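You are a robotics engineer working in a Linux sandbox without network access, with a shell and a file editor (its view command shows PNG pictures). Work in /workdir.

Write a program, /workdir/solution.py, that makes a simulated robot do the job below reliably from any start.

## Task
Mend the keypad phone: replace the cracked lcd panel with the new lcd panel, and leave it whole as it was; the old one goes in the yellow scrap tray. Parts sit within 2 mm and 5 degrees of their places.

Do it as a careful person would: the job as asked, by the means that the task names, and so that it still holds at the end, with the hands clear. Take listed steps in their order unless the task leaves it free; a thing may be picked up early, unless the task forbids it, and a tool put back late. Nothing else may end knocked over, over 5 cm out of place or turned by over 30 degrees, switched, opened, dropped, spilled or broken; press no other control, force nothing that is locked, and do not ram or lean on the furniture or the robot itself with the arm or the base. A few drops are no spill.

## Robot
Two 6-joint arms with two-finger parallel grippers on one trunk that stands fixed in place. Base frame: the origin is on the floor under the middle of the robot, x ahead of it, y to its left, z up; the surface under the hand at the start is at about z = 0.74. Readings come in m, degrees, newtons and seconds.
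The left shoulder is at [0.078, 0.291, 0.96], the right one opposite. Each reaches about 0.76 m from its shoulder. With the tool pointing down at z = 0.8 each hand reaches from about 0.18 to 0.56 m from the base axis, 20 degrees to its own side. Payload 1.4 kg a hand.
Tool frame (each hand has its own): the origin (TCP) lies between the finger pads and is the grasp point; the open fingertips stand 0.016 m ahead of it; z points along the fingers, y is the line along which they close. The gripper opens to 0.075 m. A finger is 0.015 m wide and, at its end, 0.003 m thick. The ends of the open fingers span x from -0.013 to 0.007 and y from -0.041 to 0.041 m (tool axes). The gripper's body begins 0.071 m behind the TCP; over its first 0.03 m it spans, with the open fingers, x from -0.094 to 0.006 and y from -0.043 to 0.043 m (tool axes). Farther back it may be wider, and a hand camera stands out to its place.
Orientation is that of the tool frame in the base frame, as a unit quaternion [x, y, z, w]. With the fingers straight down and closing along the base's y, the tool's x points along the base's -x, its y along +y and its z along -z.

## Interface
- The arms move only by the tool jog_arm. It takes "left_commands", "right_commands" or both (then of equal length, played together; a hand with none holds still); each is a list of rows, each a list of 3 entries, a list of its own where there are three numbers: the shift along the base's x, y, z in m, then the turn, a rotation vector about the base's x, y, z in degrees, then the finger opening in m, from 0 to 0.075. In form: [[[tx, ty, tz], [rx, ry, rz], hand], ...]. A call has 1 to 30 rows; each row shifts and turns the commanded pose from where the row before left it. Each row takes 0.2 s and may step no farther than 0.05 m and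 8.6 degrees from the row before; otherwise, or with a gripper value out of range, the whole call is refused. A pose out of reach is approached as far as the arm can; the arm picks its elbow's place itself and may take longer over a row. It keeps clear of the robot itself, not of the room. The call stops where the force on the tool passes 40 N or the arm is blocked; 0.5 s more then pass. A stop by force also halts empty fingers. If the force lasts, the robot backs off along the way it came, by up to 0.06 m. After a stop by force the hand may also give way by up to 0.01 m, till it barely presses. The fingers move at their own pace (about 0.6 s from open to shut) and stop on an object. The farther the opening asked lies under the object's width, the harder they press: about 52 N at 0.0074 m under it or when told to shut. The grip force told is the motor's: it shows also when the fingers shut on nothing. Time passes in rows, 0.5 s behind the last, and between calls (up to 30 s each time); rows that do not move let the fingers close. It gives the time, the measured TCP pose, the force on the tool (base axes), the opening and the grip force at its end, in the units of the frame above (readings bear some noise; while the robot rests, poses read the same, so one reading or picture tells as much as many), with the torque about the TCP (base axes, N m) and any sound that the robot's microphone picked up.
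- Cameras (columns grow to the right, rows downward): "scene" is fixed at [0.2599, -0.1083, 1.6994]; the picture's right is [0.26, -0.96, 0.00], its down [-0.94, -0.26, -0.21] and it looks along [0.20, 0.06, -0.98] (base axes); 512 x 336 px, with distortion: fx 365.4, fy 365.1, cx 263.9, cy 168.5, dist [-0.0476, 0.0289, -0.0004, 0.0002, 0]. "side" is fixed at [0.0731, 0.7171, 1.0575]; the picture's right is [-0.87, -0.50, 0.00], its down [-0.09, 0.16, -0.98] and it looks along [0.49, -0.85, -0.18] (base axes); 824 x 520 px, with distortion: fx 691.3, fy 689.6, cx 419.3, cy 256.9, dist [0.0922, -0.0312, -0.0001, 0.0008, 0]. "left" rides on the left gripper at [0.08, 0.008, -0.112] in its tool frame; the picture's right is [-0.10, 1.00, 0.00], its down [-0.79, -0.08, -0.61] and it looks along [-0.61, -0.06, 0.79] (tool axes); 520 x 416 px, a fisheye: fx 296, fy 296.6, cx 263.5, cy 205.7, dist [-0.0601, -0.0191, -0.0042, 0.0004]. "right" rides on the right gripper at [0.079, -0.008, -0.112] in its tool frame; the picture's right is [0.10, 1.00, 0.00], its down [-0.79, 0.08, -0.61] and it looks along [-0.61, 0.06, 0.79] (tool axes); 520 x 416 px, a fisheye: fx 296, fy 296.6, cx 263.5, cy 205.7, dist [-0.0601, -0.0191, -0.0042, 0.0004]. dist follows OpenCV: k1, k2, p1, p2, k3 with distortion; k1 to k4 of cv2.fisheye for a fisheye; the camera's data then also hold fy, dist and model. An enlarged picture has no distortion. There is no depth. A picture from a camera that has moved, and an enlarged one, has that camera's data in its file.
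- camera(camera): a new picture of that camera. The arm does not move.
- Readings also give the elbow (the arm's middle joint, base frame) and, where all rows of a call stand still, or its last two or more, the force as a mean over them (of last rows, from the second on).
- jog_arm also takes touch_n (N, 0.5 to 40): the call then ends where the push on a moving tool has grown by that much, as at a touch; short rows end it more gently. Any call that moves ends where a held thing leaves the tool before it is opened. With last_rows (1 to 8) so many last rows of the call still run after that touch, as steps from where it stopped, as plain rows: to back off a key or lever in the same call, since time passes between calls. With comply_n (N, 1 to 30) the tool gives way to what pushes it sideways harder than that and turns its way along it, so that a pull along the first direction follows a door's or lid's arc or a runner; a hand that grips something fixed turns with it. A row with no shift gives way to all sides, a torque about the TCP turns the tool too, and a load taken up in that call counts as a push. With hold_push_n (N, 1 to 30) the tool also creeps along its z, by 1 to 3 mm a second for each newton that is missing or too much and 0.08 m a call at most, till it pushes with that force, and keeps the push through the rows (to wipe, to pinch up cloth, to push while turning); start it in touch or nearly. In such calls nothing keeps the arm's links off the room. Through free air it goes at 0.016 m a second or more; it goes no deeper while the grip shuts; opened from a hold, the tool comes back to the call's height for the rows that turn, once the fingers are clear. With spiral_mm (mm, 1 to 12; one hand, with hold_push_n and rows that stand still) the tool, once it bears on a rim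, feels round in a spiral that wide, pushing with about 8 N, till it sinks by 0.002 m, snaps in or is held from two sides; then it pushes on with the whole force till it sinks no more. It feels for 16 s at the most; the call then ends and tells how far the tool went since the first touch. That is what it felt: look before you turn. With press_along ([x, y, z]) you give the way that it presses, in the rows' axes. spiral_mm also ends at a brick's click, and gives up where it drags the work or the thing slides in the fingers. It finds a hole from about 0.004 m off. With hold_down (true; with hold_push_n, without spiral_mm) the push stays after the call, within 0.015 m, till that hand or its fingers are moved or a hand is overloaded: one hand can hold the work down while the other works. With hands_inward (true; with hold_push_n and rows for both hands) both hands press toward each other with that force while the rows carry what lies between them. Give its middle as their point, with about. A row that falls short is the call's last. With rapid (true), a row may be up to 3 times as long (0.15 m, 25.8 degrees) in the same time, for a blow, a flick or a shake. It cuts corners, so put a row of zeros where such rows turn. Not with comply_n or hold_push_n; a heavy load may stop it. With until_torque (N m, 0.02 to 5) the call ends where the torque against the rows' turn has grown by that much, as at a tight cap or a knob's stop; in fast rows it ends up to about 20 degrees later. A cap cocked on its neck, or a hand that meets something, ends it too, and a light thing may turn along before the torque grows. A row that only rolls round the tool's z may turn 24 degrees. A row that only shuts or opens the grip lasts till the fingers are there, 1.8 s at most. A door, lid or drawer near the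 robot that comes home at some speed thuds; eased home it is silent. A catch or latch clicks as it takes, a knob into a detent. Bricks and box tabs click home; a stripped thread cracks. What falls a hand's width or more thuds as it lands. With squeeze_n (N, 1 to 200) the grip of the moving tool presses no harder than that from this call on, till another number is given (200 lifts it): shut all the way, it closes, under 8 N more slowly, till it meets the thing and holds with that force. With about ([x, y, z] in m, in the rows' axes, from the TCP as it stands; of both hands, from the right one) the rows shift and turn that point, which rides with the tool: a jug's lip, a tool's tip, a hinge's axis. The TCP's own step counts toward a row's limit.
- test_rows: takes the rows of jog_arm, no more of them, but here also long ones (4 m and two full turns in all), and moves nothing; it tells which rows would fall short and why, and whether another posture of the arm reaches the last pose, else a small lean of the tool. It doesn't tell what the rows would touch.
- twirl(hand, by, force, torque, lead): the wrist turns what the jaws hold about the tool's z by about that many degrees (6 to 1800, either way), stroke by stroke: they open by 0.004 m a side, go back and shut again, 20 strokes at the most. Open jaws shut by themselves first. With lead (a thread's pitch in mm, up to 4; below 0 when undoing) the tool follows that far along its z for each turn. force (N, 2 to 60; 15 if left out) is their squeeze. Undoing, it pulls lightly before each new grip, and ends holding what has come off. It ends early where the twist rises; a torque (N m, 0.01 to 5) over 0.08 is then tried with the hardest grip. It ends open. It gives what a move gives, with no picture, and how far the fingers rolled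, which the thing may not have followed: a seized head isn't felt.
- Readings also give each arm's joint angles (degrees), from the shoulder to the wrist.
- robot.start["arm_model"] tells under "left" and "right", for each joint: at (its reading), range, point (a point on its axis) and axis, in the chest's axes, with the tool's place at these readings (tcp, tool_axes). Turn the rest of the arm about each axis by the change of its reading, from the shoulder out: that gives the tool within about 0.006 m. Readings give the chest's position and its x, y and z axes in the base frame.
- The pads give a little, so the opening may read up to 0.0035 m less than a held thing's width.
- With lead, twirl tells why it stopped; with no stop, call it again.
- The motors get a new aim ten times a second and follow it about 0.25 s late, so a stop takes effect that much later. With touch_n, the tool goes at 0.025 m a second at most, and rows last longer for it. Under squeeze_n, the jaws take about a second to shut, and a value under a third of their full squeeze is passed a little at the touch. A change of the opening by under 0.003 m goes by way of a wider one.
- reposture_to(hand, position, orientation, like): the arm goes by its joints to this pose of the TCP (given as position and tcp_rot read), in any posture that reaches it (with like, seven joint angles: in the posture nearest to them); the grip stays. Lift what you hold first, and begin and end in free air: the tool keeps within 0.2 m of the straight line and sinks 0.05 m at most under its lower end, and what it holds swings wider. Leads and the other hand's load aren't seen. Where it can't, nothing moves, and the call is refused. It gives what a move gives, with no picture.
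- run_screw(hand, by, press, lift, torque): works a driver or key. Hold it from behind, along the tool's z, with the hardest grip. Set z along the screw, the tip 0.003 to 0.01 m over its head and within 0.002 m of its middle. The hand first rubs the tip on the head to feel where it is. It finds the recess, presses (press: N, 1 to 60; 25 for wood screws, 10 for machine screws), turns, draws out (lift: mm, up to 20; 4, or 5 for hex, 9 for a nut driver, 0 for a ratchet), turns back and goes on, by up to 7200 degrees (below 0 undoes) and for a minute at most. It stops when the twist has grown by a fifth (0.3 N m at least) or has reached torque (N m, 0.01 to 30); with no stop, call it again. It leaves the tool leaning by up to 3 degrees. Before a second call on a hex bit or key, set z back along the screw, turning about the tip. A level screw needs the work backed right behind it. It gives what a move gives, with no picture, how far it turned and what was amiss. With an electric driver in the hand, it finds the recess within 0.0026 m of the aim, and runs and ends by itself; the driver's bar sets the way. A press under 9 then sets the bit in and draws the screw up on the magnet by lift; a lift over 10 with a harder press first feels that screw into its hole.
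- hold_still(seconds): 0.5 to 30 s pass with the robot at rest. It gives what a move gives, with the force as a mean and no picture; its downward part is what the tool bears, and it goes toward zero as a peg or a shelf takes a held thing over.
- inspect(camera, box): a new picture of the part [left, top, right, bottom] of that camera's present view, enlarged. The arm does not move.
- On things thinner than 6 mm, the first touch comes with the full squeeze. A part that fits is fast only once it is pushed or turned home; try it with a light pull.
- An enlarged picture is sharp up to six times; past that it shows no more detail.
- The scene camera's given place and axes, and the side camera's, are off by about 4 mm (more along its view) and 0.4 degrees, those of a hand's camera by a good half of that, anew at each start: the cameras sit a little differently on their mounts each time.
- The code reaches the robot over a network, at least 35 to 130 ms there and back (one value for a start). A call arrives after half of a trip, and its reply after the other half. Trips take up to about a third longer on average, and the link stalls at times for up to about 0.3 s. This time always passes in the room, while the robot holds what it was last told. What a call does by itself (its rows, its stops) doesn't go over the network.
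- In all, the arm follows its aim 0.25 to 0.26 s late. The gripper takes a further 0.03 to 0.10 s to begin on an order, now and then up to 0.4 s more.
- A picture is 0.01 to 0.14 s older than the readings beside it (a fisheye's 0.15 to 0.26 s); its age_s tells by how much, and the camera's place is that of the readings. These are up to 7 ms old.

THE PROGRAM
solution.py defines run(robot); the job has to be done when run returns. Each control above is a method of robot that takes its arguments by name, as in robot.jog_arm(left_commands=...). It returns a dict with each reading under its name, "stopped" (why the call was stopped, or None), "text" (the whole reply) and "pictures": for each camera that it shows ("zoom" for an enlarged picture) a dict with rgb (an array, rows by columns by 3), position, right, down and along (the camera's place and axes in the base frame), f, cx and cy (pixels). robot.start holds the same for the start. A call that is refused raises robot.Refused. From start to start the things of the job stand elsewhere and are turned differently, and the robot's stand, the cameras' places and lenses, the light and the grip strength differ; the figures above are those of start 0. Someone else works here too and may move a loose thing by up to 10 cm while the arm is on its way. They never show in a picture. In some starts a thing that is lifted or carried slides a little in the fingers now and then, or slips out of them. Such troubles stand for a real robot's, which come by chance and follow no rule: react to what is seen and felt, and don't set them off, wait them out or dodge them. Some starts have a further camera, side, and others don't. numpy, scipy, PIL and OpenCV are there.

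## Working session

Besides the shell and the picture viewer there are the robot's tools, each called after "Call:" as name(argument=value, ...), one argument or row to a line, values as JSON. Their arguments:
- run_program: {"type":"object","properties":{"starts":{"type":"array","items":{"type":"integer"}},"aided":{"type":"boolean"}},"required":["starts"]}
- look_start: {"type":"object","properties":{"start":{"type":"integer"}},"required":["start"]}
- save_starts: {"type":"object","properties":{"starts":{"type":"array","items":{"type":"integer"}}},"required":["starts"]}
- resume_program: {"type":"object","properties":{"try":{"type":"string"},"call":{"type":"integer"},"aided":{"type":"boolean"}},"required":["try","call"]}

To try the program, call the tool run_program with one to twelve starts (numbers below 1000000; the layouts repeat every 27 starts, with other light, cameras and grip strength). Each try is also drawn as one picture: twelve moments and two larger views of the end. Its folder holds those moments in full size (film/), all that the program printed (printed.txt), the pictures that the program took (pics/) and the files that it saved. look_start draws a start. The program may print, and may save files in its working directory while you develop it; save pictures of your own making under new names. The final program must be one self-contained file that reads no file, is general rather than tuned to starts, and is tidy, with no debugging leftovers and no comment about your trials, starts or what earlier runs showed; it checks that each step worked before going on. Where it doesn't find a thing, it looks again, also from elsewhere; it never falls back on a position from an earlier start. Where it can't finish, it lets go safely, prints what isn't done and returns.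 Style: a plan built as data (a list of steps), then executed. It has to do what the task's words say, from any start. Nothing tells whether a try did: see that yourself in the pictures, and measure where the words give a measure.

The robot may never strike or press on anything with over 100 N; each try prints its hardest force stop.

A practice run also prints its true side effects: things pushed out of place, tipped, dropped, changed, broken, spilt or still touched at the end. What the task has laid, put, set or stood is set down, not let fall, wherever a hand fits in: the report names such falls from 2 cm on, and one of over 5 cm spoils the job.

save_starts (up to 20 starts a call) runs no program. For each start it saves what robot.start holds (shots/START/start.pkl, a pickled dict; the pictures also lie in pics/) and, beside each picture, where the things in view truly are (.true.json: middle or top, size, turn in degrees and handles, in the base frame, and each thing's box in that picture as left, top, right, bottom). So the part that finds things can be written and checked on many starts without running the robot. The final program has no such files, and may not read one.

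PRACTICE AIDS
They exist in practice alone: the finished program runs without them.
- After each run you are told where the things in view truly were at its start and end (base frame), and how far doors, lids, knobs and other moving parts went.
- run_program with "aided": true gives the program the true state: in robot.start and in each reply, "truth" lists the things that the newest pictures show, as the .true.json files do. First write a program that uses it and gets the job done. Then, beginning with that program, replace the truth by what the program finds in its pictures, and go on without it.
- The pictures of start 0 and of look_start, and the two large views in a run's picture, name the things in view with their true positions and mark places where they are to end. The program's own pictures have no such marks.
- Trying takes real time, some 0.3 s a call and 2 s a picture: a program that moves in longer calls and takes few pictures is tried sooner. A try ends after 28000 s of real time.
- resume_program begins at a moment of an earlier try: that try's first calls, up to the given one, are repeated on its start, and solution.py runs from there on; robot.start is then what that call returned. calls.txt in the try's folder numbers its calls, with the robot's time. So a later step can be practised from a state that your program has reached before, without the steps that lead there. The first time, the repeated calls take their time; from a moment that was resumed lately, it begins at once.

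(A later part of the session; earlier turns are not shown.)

View /workdir/v/m.jpg

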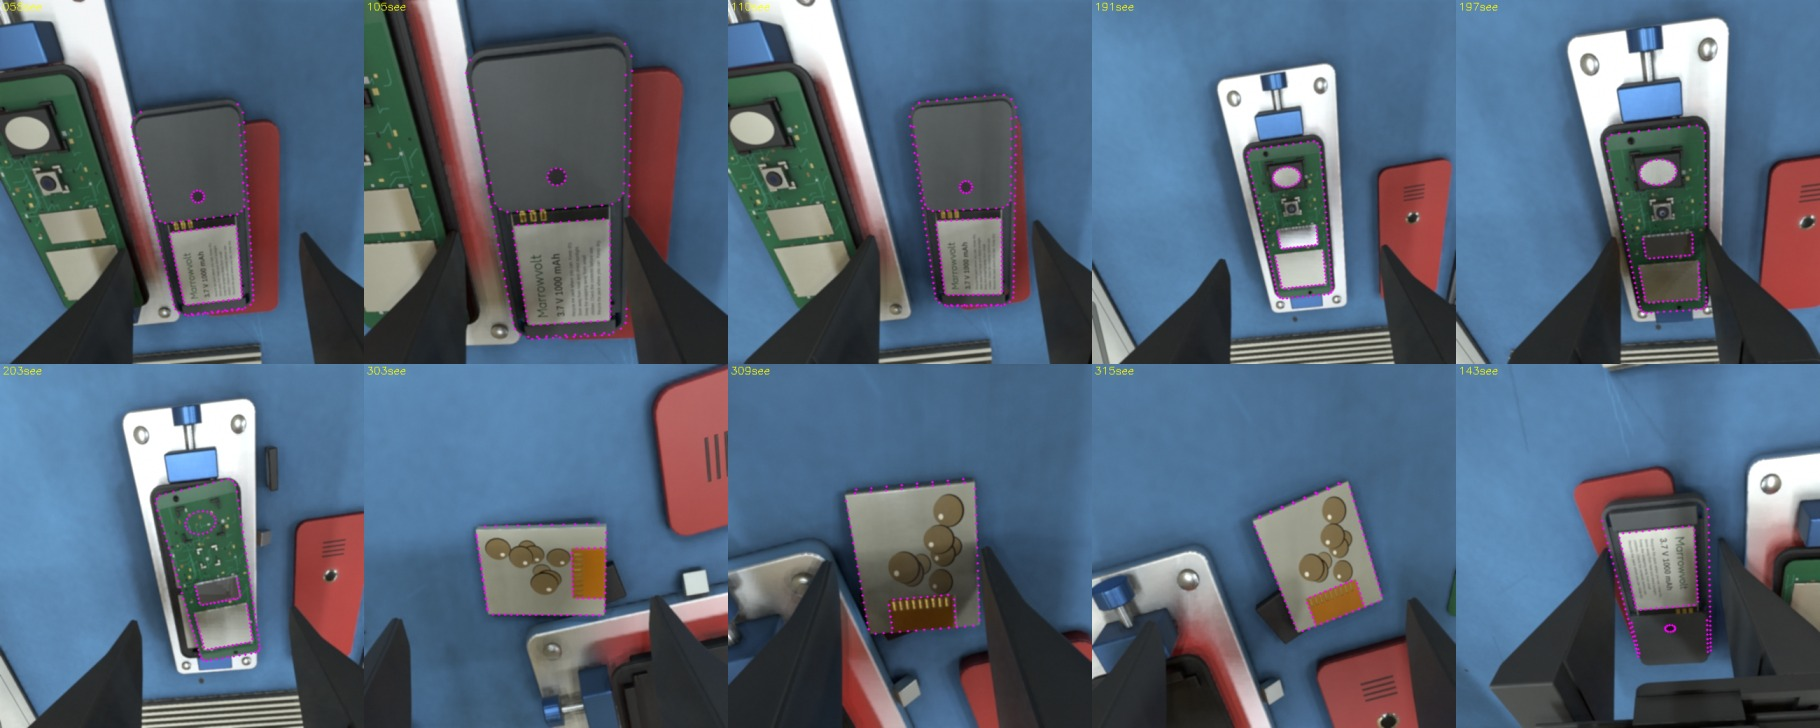

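```bash
cd /workdir && ls && wc -l src/*.py && cat mk.sh && cat src/a_geom.py src/d_arm.py
```

```text
dev
dump.py
mk.sh
mont.py
pics
runs
shots
solution.py
src
start0
v
   87 src/a_geom.py
  256 src/b_vision.py
   63 src/c_shapes.py
  286 src/d_arm.py
   94 src/e_bench.py
   78 src/f_parts.py
  650 src/g_job.py
 1514 total
#!/bin/bash
# dev build: core + dev tools + experiment
cd /workdir; cat src/[a-y]_*.py dev/devtools.py > dev/core.py; cat dev/core.py "$@" > solution.py; python3 -c "import ast;ast.parse(open('solution.py').read())"
import copy
import itertools
import time
from dataclasses import dataclass, replace

import cv2
import numpy as np
from scipy.ndimage import gaussian_filter1d
from scipy.spatial.transform import Rotation

cv2.setNumThreads(1)


# ---------------------------------------------------------------- geometry (mm, 4 x 4 poses)

def turn(vector):
    """Rotation matrix of a rotation vector in degrees."""
    return cv2.Rodrigues(np.radians(np.asarray(vector, float)))[0]


def turn_of(matrix):
    return np.degrees(Rotation.from_matrix(matrix[:3, :3]).as_rotvec())


def frame(place=(0, 0, 0), axes=None):
    pose = np.eye(4)
    pose[:3, 3] = place
    if axes is not None:
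        pose[:3, :3] = axes
    return pose


def shift(x=0.0, y=0.0, z=0.0):
    return frame((x, y, z))


def spin(x=0.0, y=0.0, z=0.0):
    return frame(axes=turn((x, y, z)))


def nudged(step):
    return frame(step[:3], turn(step[3:]))


def inverse(pose):
    return frame(-pose[:3, :3].T @ pose[:3, 3], pose[:3, :3].T)


def carry(pose, points):
    return np.asarray(points, float) @ pose[:3, :3].T + pose[:3, 3]


def gap(goal, pose):
    """The shift and the turn, in the outer axes, that lead from pose to goal."""
    return np.r_[goal[:3, 3] - pose[:3, 3], turn_of(goal[:3, :3] @ pose[:3, :3].T)]


def moved(pose, step):
    return frame(pose[:3, 3] + step[:3], turn(step[3:]) @ pose[:3, :3])


def heading(pose):
    return np.degrees(np.arctan2(pose[1, 0], pose[0, 0]))


def tilt(pose):
    return np.degrees(np.arccos(np.clip(pose[2, 2], -1, 1)))


def level(pose):
    return frame(pose[:3, 3], turn((0, 0, heading(pose))))


def squared(axes):
    u, _, v = np.linalg.svd(np.array(axes, float))
    return u @ v


def pointing(place, azimuth, lean):
    """Fingers down, the tool's x toward azimuth, the fingertips tipped that way by lean."""
    return frame(place, turn((0, 0, azimuth)) @ np.diag([1.0, -1, -1]) @ turn((0, lean, 0)))


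def corners(low, high):
    return np.array(list(itertools.product(*zip(low, high))), float)


# ---------------------------------------------------------------- the arms

class Trouble(Exception):
    """A step did not work."""


JOINTS = [0, 1, 3, 4, 5, 6]
SHOULDER, WRIST, ROLL = np.eye(6)[[1, 3, 5]]
STIFFNESS = np.array([1400, 1400, 1400, 175, 175, 175])
LAG = np.array([0.45, 1.5, 0.7, 0.9, 0.8, 0.7])
KICK = np.array([0.9, 2.7, 1.4, 1.5, 1.4, 1.0])
PULSE_GAIN = np.array([0.5, 1.0, 0.8, 0.6, 0.5, 0.5])
PULSE_SCATTER = np.array([0.04, 0.25, 0.3, 0.12, 0.06, 0.06])
COMFORT = np.array([[-140, -60, 33, -70, 30, -116], [165, 110, 146, 81, 150, 116]])
# The readings are truest with the arm straight ahead. How far they are likely off: six joints (degrees), then a shift (mm).
STRAIGHT_AHEAD = np.array([0, 45, 75, 60, 90, 0])
LIKELY_ERRORS = np.array([0.6, 0.6, 0.9, 4, 1.7, 1.6, 5, 5, 1.5])


class Arm:
    """One arm. Poses are those of the point between the fingertips, corrected by what the camera has shown."""

    def __init__(self, robot, side):
        self.robot, self.side = robot, side
        start = robot.start
        model = start["arm_model"][side]
        chest = frame(np.array(start["chest position"]) * 1000, np.array(start["chest axes"]).T)
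        self.home = np.array(model["at"])[JOINTS]
        self.limits = np.array(model["range"])[JOINTS]
        self.pivots = carry(chest, np.array(model["point"])[JOINTS] * 1000)
        axes = np.array(model["axis"])[JOINTS] @ chest[:3, :3].T
        self.axes = axes / np.linalg.norm(axes, axis=1)[:, None]
        self.shoulder = self.pivots[0]
        self.home_tip = chest @ frame(np.array(model["tcp"]) * 1000, squared(np.array(model["tool_axes"]).T)) @ TCP_TO_TIP
        self.lens = Picture(start["pictures"][side])
        self.mount = inverse(self.home_tip) @ self.lens.pose
        self.assume(np.zeros(9))
        self.lag, self.kick, self.bias = LAG.copy(), KICK.copy(), np.zeros(6)
        self.heard, self.stopped = "", False
        self.read(start)
        self.aim = self.joints.copy()
        self.opening = self.width

    def forward(self, joints):
        """The tip's pose and its change with each joint."""
        pose, pivots, axes = np.eye(4), [], []
        for pivot, axis, angle in zip(self.pivots, self.axes, joints - self.home):
            pivots.append(carry(pose, pivot))
            axes.append(pose[:3, :3] @ axis)
            rotation = turn(axis * angle)
            pose = pose @ frame(pivot - rotation @ pivot, rotation)
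        pose = pose @ self.home_tip
        return pose, np.vstack([np.radians(np.cross(axes, pose[:3, 3] - np.array(pivots))).T, np.array(axes).T])

    def assume(self, errors):
        self.errors = errors
        self.drift = shift(*errors[6:] + (self.forward(STRAIGHT_AHEAD)[0] - self.forward(STRAIGHT_AHEAD + errors[:6])[0])[:3, 3])

    def actual(self, joints):
        """As forward, with the readings' errors allowed for."""
        pose, slopes = self.forward(joints + self.errors[:6])
        return self.drift @ pose, slopes

    def solve(self, goal, joints):
        """The joint readings near the given ones that bring the tip to goal, and by how many mm they miss it."""
        weights = np.array([1, 1, 1, 5, 5, 5])
        for _ in range(20):
            pose, slopes = self.actual(joints)
            error = gap(goal, pose) * weights
            if np.abs(error).max() < 0.02:
                break
            slopes = slopes * weights[:, None]
            step = np.linalg.solve(slopes.T @ slopes + 0.02 * np.eye(6), slopes.T @ error)
            joints = joints + step * min(1, 25 / np.abs(step).max())
            joints[2] = max(joints[2], 12)
        return joints, np.linalg.norm(error)

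    def bearing(self, place):
        return np.degrees(np.arctan2(place[1] - self.shoulder[1], place[0] - self.shoulder[0]))

    def posture(self, goal):
        """The joint readings for a pose, and how many degrees they stay inside the range where the arm works well."""
        swing = self.bearing(goal[:3, 3]) - self.bearing(self.home_tip[:3, 3])
        twist = heading(goal) - heading(self.home_tip) - swing
        roll = (self.home[5] + twist * np.sign(self.axes[5, 2]) + 180) % 360 - 180
        joints, miss = self.solve(goal, np.array([self.home[0] + swing * np.sign(self.axes[0, 2]), 45, 75, 65, 90, roll]))
        return joints, min((joints - COMFORT[0]).min(), (COMFORT[1] - joints).min()) - 10 * miss

    def raised(self, pose, z):
        """The pose at height z or over, drawn toward the shoulder where the arm would be stretched."""
        pose = shift(z=max(0, z - pose[2, 3])) @ pose
        inward = shift(*turn((0, 0, self.bearing(pose[:3, 3]))) @ (-6, 0, 0))
        for _ in range(20):
            if self.posture(pose)[0][2] > 28:
                break
            pose = inward @ pose
        return pose

    def read(self, reply):
        side = self.side
        coarse = np.array(reply[side + "_joint angles"])[JOINTS]
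        tip = frame(np.array(reply[side + "_position"]) * 1000,
                    Rotation.from_quat(reply[side + "_tcp_rot"]).as_matrix()) @ TCP_TO_TIP
        pose, slopes = self.forward(coarse)
        weights = np.array([10, 10, 10, 17, 17, 17])
        system = np.vstack([slopes * weights[:, None], 35 * np.eye(6)])
        self.joints = coarse + np.linalg.lstsq(system, np.r_[gap(tip, pose) * weights, np.zeros(6)], rcond=None)[0]
        self.width = reply[side + "_gripper_width"] * 1000
        self.force = np.array(reply[side + "_contact_force"])
        self.heard += reply.get("heard", "")
        self.reply, self.moved = reply, True

    @property
    def tip(self):
        return self.actual(self.joints)[0]

    def is_really_at(self, tip):
        """Takes the likeliest errors that explain where the tip is."""
        for _ in range(3):
            pose, slopes = self.actual(self.joints)
            slopes[:3] -= self.forward(STRAIGHT_AHEAD + self.errors[:6])[1][:3]
            slopes = np.c_[slopes, np.eye(6, 3)]
            self.assume(LIKELY_ERRORS * (np.linalg.pinv(slopes * LIKELY_ERRORS) @ (gap(tip, pose) + slopes @ self.errors)))

    def look(self, points=None, margin=12):
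        """A picture from the hand's camera, enlarged round the points."""
        self.lens.pose = self.tip @ self.mount
        time.sleep(0.25 * self.moved)
        self.moved = False
        if points is None:
            return Picture(self.robot.camera(camera=self.side)["pictures"][self.side], self.lens.pose)
        reply = self.robot.inspect(camera=self.side, box=self.lens.box_round(points, margin, 190))
        return Picture(reply["pictures"]["zoom"], self.lens.pose)

    def blocks(self):
        return hand_blocks(self.tip, self.width)

    def play(self, aims, **options):
        """Sends joint aims as rows, one each."""
        to_tcp = inverse(TCP_TO_TIP)
        aims = np.clip(aims, self.limits[:, 0] + 0.3, self.limits[:, 1] - 0.3)
        poses = [self.forward(aim)[0] @ to_tcp for aim in (self.aim, *aims)]
        steps = [gap(after, before) for before, after in zip(poses, poses[1:])]
        rows = [[(step[:3] / 1000).tolist(), step[3:].tolist(), float(np.clip(self.opening, 0, 75)) / 1000] for step in steps]
        for first in range(0, len(rows), 30):
            self.read(self.robot.jog_arm(**{self.side + "_commands": rows[first:first + 30]}, rapid=True, **options))
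            self.aim = aims[min(first + 30, len(rows)) - 1]
            if stopped := self.reply["stopped"] or next((text for name, text in self.reply.items() if "out of reach" in name), None):
                self.stopped = True
                raise Trouble(f"the {self.side} arm was stopped: {stopped}")

    @property
    def rest(self):
        """The aims at which the joints stay where they are."""
        return self.joints + self.bias

    def grip(self, opening, rows=1, **options):
        self.opening = opening
        self.play([self.aim] * rows, **options)

    def way(self, start, begin, goal, pace):
        """The poses and joint readings on a swing from start (at the readings begin) to goal, with an even change of height."""
        end, span = self.posture(goal)[0], goal[:3, 3] - start[:3, 3]
        count = int(max(np.linalg.norm(span) / pace, np.abs(end - begin).max() / 9)) + 1
        for part in np.arange(1, count + 1) / count:
            guess = begin + part * (end - begin)
            pose = self.actual(guess)[0]
            pose[2, 3] = start[2, 3] + part * span[2]
            yield pose, self.solve(pose, guess)[0]

    def go(self, *goals, pace=25.0):
        """Swings through the goals; the joints' friction is allowed for on the way."""
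        path = [self.joints]
        for start, goal in zip((self.tip, *goals), goals):
            path += [joints for _, joints in self.way(start, path[-1], goal, pace)]
        slack, slacks = np.zeros(6), []
        for step in np.diff(path, axis=0):
            slack = np.clip(slack + 4 * step / self.lag, -1, 1)
            slacks.append(slack)
        aims = np.array(path) + self.bias + self.lag * [slacks[0], *slacks]
        self.play([*aims, aims[-1], path[-1] + self.bias])
        ahead = np.clip(path[-1] - self.joints, -1, 1) * (np.abs(slack) == 1)
        trace2("   go", path[-1] - self.joints, slack, self.bias, self.lag)
        self.bias = np.clip(self.bias + 0.2 * ahead, -LAG, LAG)
        self.lag = np.clip(self.lag + 0.2 * slack * ahead, 0.3 * LAG, 2 * LAG)

    def rise(self, height, pace=4.0):
        goal = self.raised(self.tip, self.tip[2, 3] + height)
        for _ in range(3):
            self.go(goal, pace=pace)
            if self.tip[2, 3] > goal[2, 3] - 0.35 * height:
                return

    def strain(self, force):
        """How far the joints' aims must lie ahead of them for the tip to push with that force (N)."""
        return np.degrees(self.forward(self.joints)[1][:3].T @ np.array(force, float)) / STIFFNESS

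    def lowering(self, joints):
        """The shoulder's turn that lowers the tip by a millimetre."""
        return SHOULDER / -self.forward(joints)[1][2, 1]

    def over(self, goal, height):
        """The pose from which the shoulder alone lowers the tip by height onto goal."""
        joints = self.solve(goal, self.joints)[0]
        return self.actual(joints - height * self.lowering(joints))[0]

    def land(self, drop, force=3.0, beyond=8):
        """Lowers the hand by the shoulder alone till it bears on something about drop mm below."""
        rest, per_mm, top = self.rest, self.lowering(self.joints), self.tip[2, 3]
        push = SHOULDER * self.strain((0, 0, -force))
        begin = SHOULDER * self.lag
        for depth in drop + np.arange(0, beyond + 1, 4):
            end = SHOULDER * self.lag + push + depth * per_mm
            self.play([*(rest + np.linspace(begin, end, int((end - begin)[1] / 0.35) + 2)), rest + end])
            trace("   land", drop, depth, "sank", top - self.tip[2, 3], "ahead", self.aim - self.rest, "lag", self.lag[1], "push", push[1], "F", self.force)
            if (self.aim - self.rest - self.lag - push / 2)[1] > 0:
                return
            begin = end
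        raise Trouble(f"the {self.side} hand found nothing to bear on")

    def bear(self, pushes=()):
        """With the hand in touch, plays rows of (force along x, y, z in N, roll in degrees), and eases off."""
        rest = self.rest + SHOULDER * self.lag
        self.play([*(rest + self.strain(push[:3]) + ROLL * push[3] for push in pushes), rest, rest - SHOULDER * self.lag / 2])

    def regain(self):
        """After a stop, makes the commanded pose known again."""
        aim, self.aim, self.stopped = self.rest - SHOULDER * self.lag / 2, self.joints, False
        tcp = self.forward(aim)[0] @ inverse(TCP_TO_TIP)
        try:
            self.read(self.robot.reposture_to(hand=self.side, position=(tcp[:3, 3] / 1000).tolist(), like=self.reply[self.side + "_joint angles"],
                                              orientation=Rotation.from_matrix(tcp[:3, :3]).as_quat().tolist()))
            self.aim = aim
        except self.robot.Refused as refusal:
            print(refusal)

    def pulse(self, steps):
        """Moves stuck joints by small steps with a short push past their friction."""
        before, rest, signs = self.joints, self.rest, np.sign(steps)
        self.play([rest + signs * self.kick + steps / PULSE_GAIN, rest + steps])
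        done = self.joints - before
        stuck = signs * done < 0.3 * np.abs(steps)
        short = (np.clip(0.5 * signs * (steps - done) / PULSE_GAIN, -0.4, 0.3) + 0.04 * KICK * stuck) * np.abs(signs)
        self.kick = np.clip(self.kick + 0.65 * short, 0.4 * KICK, 2 * KICK)
        crept = np.clip(0.3 * done, -0.2, 0.2) * (signs == 0) * (np.abs(done) > 0.15)
        self.bias = np.clip(self.bias + 0.35 * signs * short - crept, -LAG, LAG)
        return done

    def off(self, goal, point=(0, 0, 0)):
        """By how much a point that rides with the tip misses its goal, and its change with each joint, in the goal's axes."""
        pose, slopes = self.actual(self.joints)
        slopes[:3] += np.radians(np.cross(slopes[3:].T, pose[:3, :3] @ point)).T
        axes = np.kron(np.eye(2), goal[:3, :3].T)
        return axes @ gap(goal @ shift(*point), pose @ shift(*point)), axes @ slopes

    def settle(self, goal, within, point=(0, 0, 0), tries=10):
        """Pulses as few joints as will do till the tip is at goal, within those bounds."""
        for _ in range(tries):
            error, slopes = self.off(goal, point)
            error, slopes = error / within, slopes / np.array(within)[:, None]
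            if np.abs(error).max() < 1:
                return
            effect = (slopes ** 2).sum(0)
            plans = []
            for chosen, damping in itertools.product(np.array(list(itertools.product((False, True), repeat=6)))[1:], (1e-2, 2e-3, 3e-4)):
                used, steps = slopes[:, chosen], np.zeros(6)
                steps[chosen] = np.linalg.solve(used.T @ used + np.diag(damping * effect[chosen]), used.T @ error)
                rest = error - slopes @ steps
                scatter = effect @ (PULSE_SCATTER ** 2 * chosen + (0.2 * steps) ** 2)
                plans.append((max(np.abs(rest).max(), 0.8), rest @ rest + 0.3 * scatter, tuple(steps)))
            steps = np.array(min(plans)[2])
            done = self.pulse(steps * min(1, 1.2 / np.abs(steps).max()))
            trace2("   pulse", error * within, steps, done)

    def find_fingers(self):
        """Corrects the camera's place on the hand from the outline of the fingers."""
        fingers, tip = finger_shape(self.width), self.tip
        picture = self.look(carry(tip, fingers.outline.points), 18)
        fit = locate(picture, fingers, about(tip, lifts=(0, -3, 3)), 8, doubt=(10, 10, 10, 0.1, 0.1, 0.1), keep=6, enough=0.9)
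        snap("fingers_" + self.side, picture, tip=tip, width=self.width, fit=fit.pose)
        trace("fingers", self.side, fit.share, gap(inverse(tip) @ fit.pose, np.eye(4)), fit.spread)
        if fit.share > 0.7:
            self.mount = inverse(fit.pose) @ picture.pose
        return fit.share > 0.7
```

```bash
cd /workdir && cat src/f_parts.py src/e_bench.py
```

```text
# ---------------------------------------------------------------- the things of the job

@dataclass(eq=False)
class Thing:
    name: str
    size: tuple
    pattern: list  # (colours, half size, centre) patches as seen from above; the earlier ones cover the later
    shape: Shape = None

    def corners(self, pose, margin=0):
        half = np.divide(self.size[:2], 2) + margin
        return carry(pose, corners((*-half, 0), (*half, self.size[2])))


@dataclass
class Hold:
    """How the fingers come to a part."""
    height: float  # of the fingertips over the part's underside
    spare: float  # opening beyond the part's width
    lands: bool  # whether the fingertips are set on what lies beside the part


@dataclass(eq=False)
class Part(Thing):
    seat: np.ndarray = None  # its place in the holder's frame
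    play: float = 1.3  # how far its corners may lie beside that place
    squeeze: float = 25.0
    give: float = 0.4  # how much less than its width the opening reads
    in_phone: Hold = None
    loose: Hold = None
    grips: tuple = ()  # (azimuth, lean, y) of the hand in the part's frame that suit the phone, the best first
    loose_grips: tuple = ()  # further ones for moves that keep away from the phone
    lead: np.ndarray = None  # where, from its seat, it first touches the phone on its way in
    pushes: tuple = ()  # (force along the holder's x, y, z in N, roll in degrees) that bring it home from there

    def width(self, grip):
        return self.size[1 if grip[0] % 180 == 0 else 0]


def wiggle(down, side, roll, count=8):
    angles = np.arange(count) * 2 * np.pi / count
    return tuple((side * np.cos(angle), side * np.sin(angle), -down, roll * np.sin(2 * angle)) for angle in angles)


PRESS = tuple((0, 0, -down, 0) for down in (8, 13, 18, 18, 12, 6))
MIDDLE = (0, 0)
PHONE = Thing("phone", (68, 176, 34), [("dark pale", (3, 3), (0, -19)), ("red", (24, 57), MIDDLE),
                                      ("pale dark bench", (34, 88), MIDDLE), ("bench", (60, 110), MIDDLE)], HOLDER)
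TRAY = Thing("scrap tray", (90, 110, 24), [("yellow orange pale", (30, 30), MIDDLE), ("yellow", (45, 55), MIDDLE), ("bench dark", (53, 63), MIDDLE)],
             TRAY_SHAPE)
TRAY_FLOOR = 4.0
OVER_PHONE = ((270, 0), (270, 5), (270, 10), (270, 14))
ANY_WAY = ((270, 0), (90, 0), (270, -15), (90, -15))
OFF_CENTRE = ((270, 0, 28), (270, 0, -28), (90, 0, 28), (90, 0, -28))
COVER = Part("cover", (48, 114, 5.55), [("dark pale", (3, 3), (0, -19)), ("red", (24, 57), MIDDLE), ("bench dark", (40, 73), MIDDLE)], COVER_SHAPE,
             seat=shift(z=34), in_phone=Hold(1.4, 27, False), loose=Hold(0, 14, True), grips=OVER_PHONE,
             loose_grips=ANY_WAY + OFF_CENTRE, lead=shift(z=2.5), pushes=wiggle(4, 2.5, 1) + PRESS)
HOUSING = replace(COVER, name="rear housing", size=(48, 114, 11.2), shape=HOUSING_SHAPE, seat=shift(z=27), in_phone=Hold(1.7, 27, False),
                  pattern=[("white", (16, 22), (0, 22)), ("grey", (24, 57), MIDDLE), ("bench", (40, 73), MIDDLE)])
BOARD = Part("board", (42.4, 108.8, 3), [("pale dark red orange", (16, 14), (0, 29)), ("pale dark red orange", (11, 9), (0, -38)),
                                         ("green", (21, 54), MIDDLE), ("bench dark pale", (28, 61), MIDDLE)], BOARD_SHAPE,
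             seat=shift(z=28.5), squeeze=22, give=1.4, in_phone=Hold(-2, 3.3, True), loose=Hold(0, 10, True),
             grips=((270, 0, -2), (270, 5, -5), (270, 10, -8), (270, 14, -8)), loose_grips=ANY_WAY, lead=shift(z=3), pushes=wiggle(2, 2.5, 1) + ((0, 0, -3, 0),))
FLEX = ("orange red", (9, 5), (0, 17))
ROUND_PANEL = ("bench dark yellow", (23, 28), MIDDLE), ("bench yellow", (42, 48), MIDDLE)
NEW_PANEL = Part("new panel", (35, 46, 3.1), [("green", (4, 4), (0, -10.5)), FLEX, ("pale", (17.5, 23), MIDDLE), *ROUND_PANEL],
                 PANEL_SHAPE + GREEN_DOT, seat=shift(0, -23.88, 25.45), play=0.6, give=1.0, in_phone=Hold(0, 9, True), loose=Hold(0, 14, True),
                 grips=((270, 5), (270, 9), (270, 13), (270, 17)),
                 loose_grips=tuple((azimuth, lean) for lean in (0, -15, -25, -35, -42) for azimuth in (270, 90, 180, 0)),
                 lead=shift(1.7, 1.7, 2.0) @ spin(2.3, -2.2, 0),
                 pushes=tuple((-side, -side, -down, roll) for side, down, roll in (
                     (1, 1, 0), (1.5, 1, 0), (2, 1, 0), (2.5, 1, 0), (2.5, 1, 0), (2.5, 2.5, 0), (2.5, 3.5, 0.8), (2.5, 3.5, 1.5), (2.5, 3.5, 0),
                     (2.5, 4.5, -0.8), (2.5, 4.5, -1.5), (2.5, 4.5, 0), (2.5, 5.5, 0.8), (2.5, 5.5, 1.5), (2.5, 5.5, 0), (2.5, 6, -1.5), (2.5, 6, 0))))
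OLD_PANEL = replace(NEW_PANEL, name="cracked panel", shape=PANEL_SHAPE,
                    pattern=[FLEX, ("pale orange", (4, 4), (0, -10.5)), ("pale orange", (17.5, 23), MIDDLE), *ROUND_PANEL])
PANELS = (OLD_PANEL, NEW_PANEL)
PARTS = (*PANELS, BOARD, HOUSING, COVER)

# ---------------------------------------------------------------- the bench from above, by colour

BENCH_Z = 740.0
CELL = 2.0
GRID = np.stack(np.meshgrid(np.arange(250, 750, CELL), np.arange(-320, 420, CELL), [BENCH_Z], indexing="ij"), -1)[:, :, 0]
BENCH_RGB = np.array([0.28, 0.43, 0.60], np.float32)
# Hue (degrees), saturation and value ranges in a picture balanced on the bench's blue.
COLOURS = {"bench": ((190, 230), (0.3, 1), (0.25, 0.9)), "red": ((-25, 14), (0.35, 1), (0.2, 9)),
           "orange": ((10, 40), (0.28, 1), (0.15, 9)), "yellow": ((32, 62), (0.45, 1), (0.2, 9)),
           "green": ((100, 175), (0.25, 1), (0.1, 9)), "pale": ((-180, 180), (0, 0.3), (0.3, 9)),
           "white": ((-180, 180), (0, 0.3), (0.6, 9)), "grey": ((-180, 180), (0, 0.35), (0, 0.6)),
           "dark": ((-180, 180), (0, 0.75), (0, 0.42))}


def colours_in(picture, rgb):
    """For each colour, which of these samples from the picture have it."""
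    blue = picture.rgb[picture.rgb[..., 2] > 1.15 * picture.rgb[..., 0] + 15]
    gain = BENCH_RGB / np.median(blue, axis=0) if len(blue) > 500 else np.float32(1 / 255)
    hue, saturation, value = np.moveaxis(cv2.cvtColor(rgb * gain, cv2.COLOR_RGB2HSV), 2, 0)
    return {name: ((hue - h[0]) % 360 <= h[1] - h[0]) & (s[0] <= saturation) & (saturation <= s[1]) & (v[0] <= value) & (value <= v[1])
            for name, (h, s, v) in COLOURS.items()}


def colours_at(picture, points):
    return colours_in(picture, picture.sample(picture.project(points.reshape(-1, 3)).reshape(*points.shape[:2], 2)))


def cover_patch(picture, colour, points, pose, span):
    """The level pose near pose at which the hull of a thing's points covers its colour and no bench, and how well it does."""
    colours = colours_in(picture, picture.rgb[::3, ::3])
    votes = colours[colour].astype(int) - colours["bench"]

    def covered(trial):
        hull = cv2.convexHull((picture.project(carry(trial, points)) * 16 / 3).astype(np.int32))
        return cv2.fillConvexPoly(np.zeros(votes.shape, np.uint8), hull, 1, shift=4) > 0

    for step in np.geomspace(span / 2, 0.5, 16):
        trials = [pose @ shift(x, y) @ spin(z=angle) for x, y, angle in itertools.product((0, -step, step), repeat=3)]
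        pose = max(trials, key=lambda trial: votes[covered(trial)].sum())
    inside = covered(pose)
    return Fit(pose, votes[inside].sum() / max(colours[colour].sum(), 0.2 * inside.sum(), 1))


class TopView:
    """What pictures show on a level plane over the bench, cell by cell."""

    def __init__(self, pictures, height=0.0, blocks=()):
        self.known = np.zeros(GRID.shape[:2], bool)
        self.colours = {name: self.known for name in COLOURS}
        points = (GRID + (0, 0, height)).reshape(-1, 3)
        for picture in pictures:
            eye = picture.pose[:3, 3]
            steep = np.hypot(*(points - eye)[:, :2].T) < 1.8 * (eye[2] - points[:, 2])
            shown = steep & picture.holds(picture.project(points), 0)
            shown[shown] = ~screened(eye, points[shown], blocks)
            fresh = shown.reshape(self.known.shape) & ~self.known
            self.colours = {name: self.colours[name] | (has & fresh)
                            for name, has in colours_at(picture, points.reshape(GRID.shape)).items()}
            self.known = self.known | fresh

    def spots(self, pattern, near=None, keep=3):
        """The level poses, anywhere or near a pose, at which a pattern of (colours, half size, centre) patches fits best, with their scores."""
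        reach = int(max(np.hypot(*np.add(half, np.abs(centre))) for _, half, centre in pattern) / CELL) + 1
        cells = np.stack(np.meshgrid(*2 * [np.arange(-reach, reach + 1) * CELL], indexing="ij"), -1)
        layers = [(np.any([self.colours[name] for name in names.split()], axis=0) + 0.4 * ~self.known).astype(np.float32)
                  for names, _, _ in pattern]
        angles, scores = np.arange(0, 360, 7.5), []
        for angle in angles:
            own, covered, score, total = cells @ turn((0, 0, angle))[:2, :2], False, 0.0, 0.0
            for layer, (_, half, centre) in zip(layers, pattern):
                inside = (np.abs(own - centre) <= half).all(2)
                kernel, covered = (inside & ~covered).astype(np.float32), covered | inside
                weight = float(kernel.sum()) ** 0.3
                match = cv2.filter2D(layer, -1, kernel / kernel.sum(), borderType=cv2.BORDER_CONSTANT)
                score, total = score + weight * np.log(0.05 + 0.95 * match), total + weight
            scores.append(np.exp(score / total))
        best, turns = np.max(scores, axis=0), angles[np.argmax(scores, axis=0)]
        if near is not None:
            best = best * (np.linalg.norm(GRID[..., :2] - near[:2, 3], axis=2) < 120)
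        peaks = np.flatnonzero(best >= cv2.dilate(best, np.ones((21, 21))))
        return [(best.flat[peak], frame(GRID.reshape(-1, 3)[peak], turn((0, 0, turns.flat[peak]))))
                for peak in peaks[np.argsort(-best.flat[peaks])[:keep]]]


def cells_of(points):
    return tuple(np.clip(np.round((points - GRID[0, 0])[:, :2] / CELL).astype(int), 0, np.subtract(GRID.shape[:2], 1)).T)


def under(points):
    """The cells under the hull of some points."""
    hull = cv2.convexHull(np.round((points - GRID[0, 0])[:, 1::-1] / CELL).astype(np.int32))
    return cv2.fillConvexPoly(np.zeros(GRID.shape[:2], np.uint8), hull, 1) > 0
```

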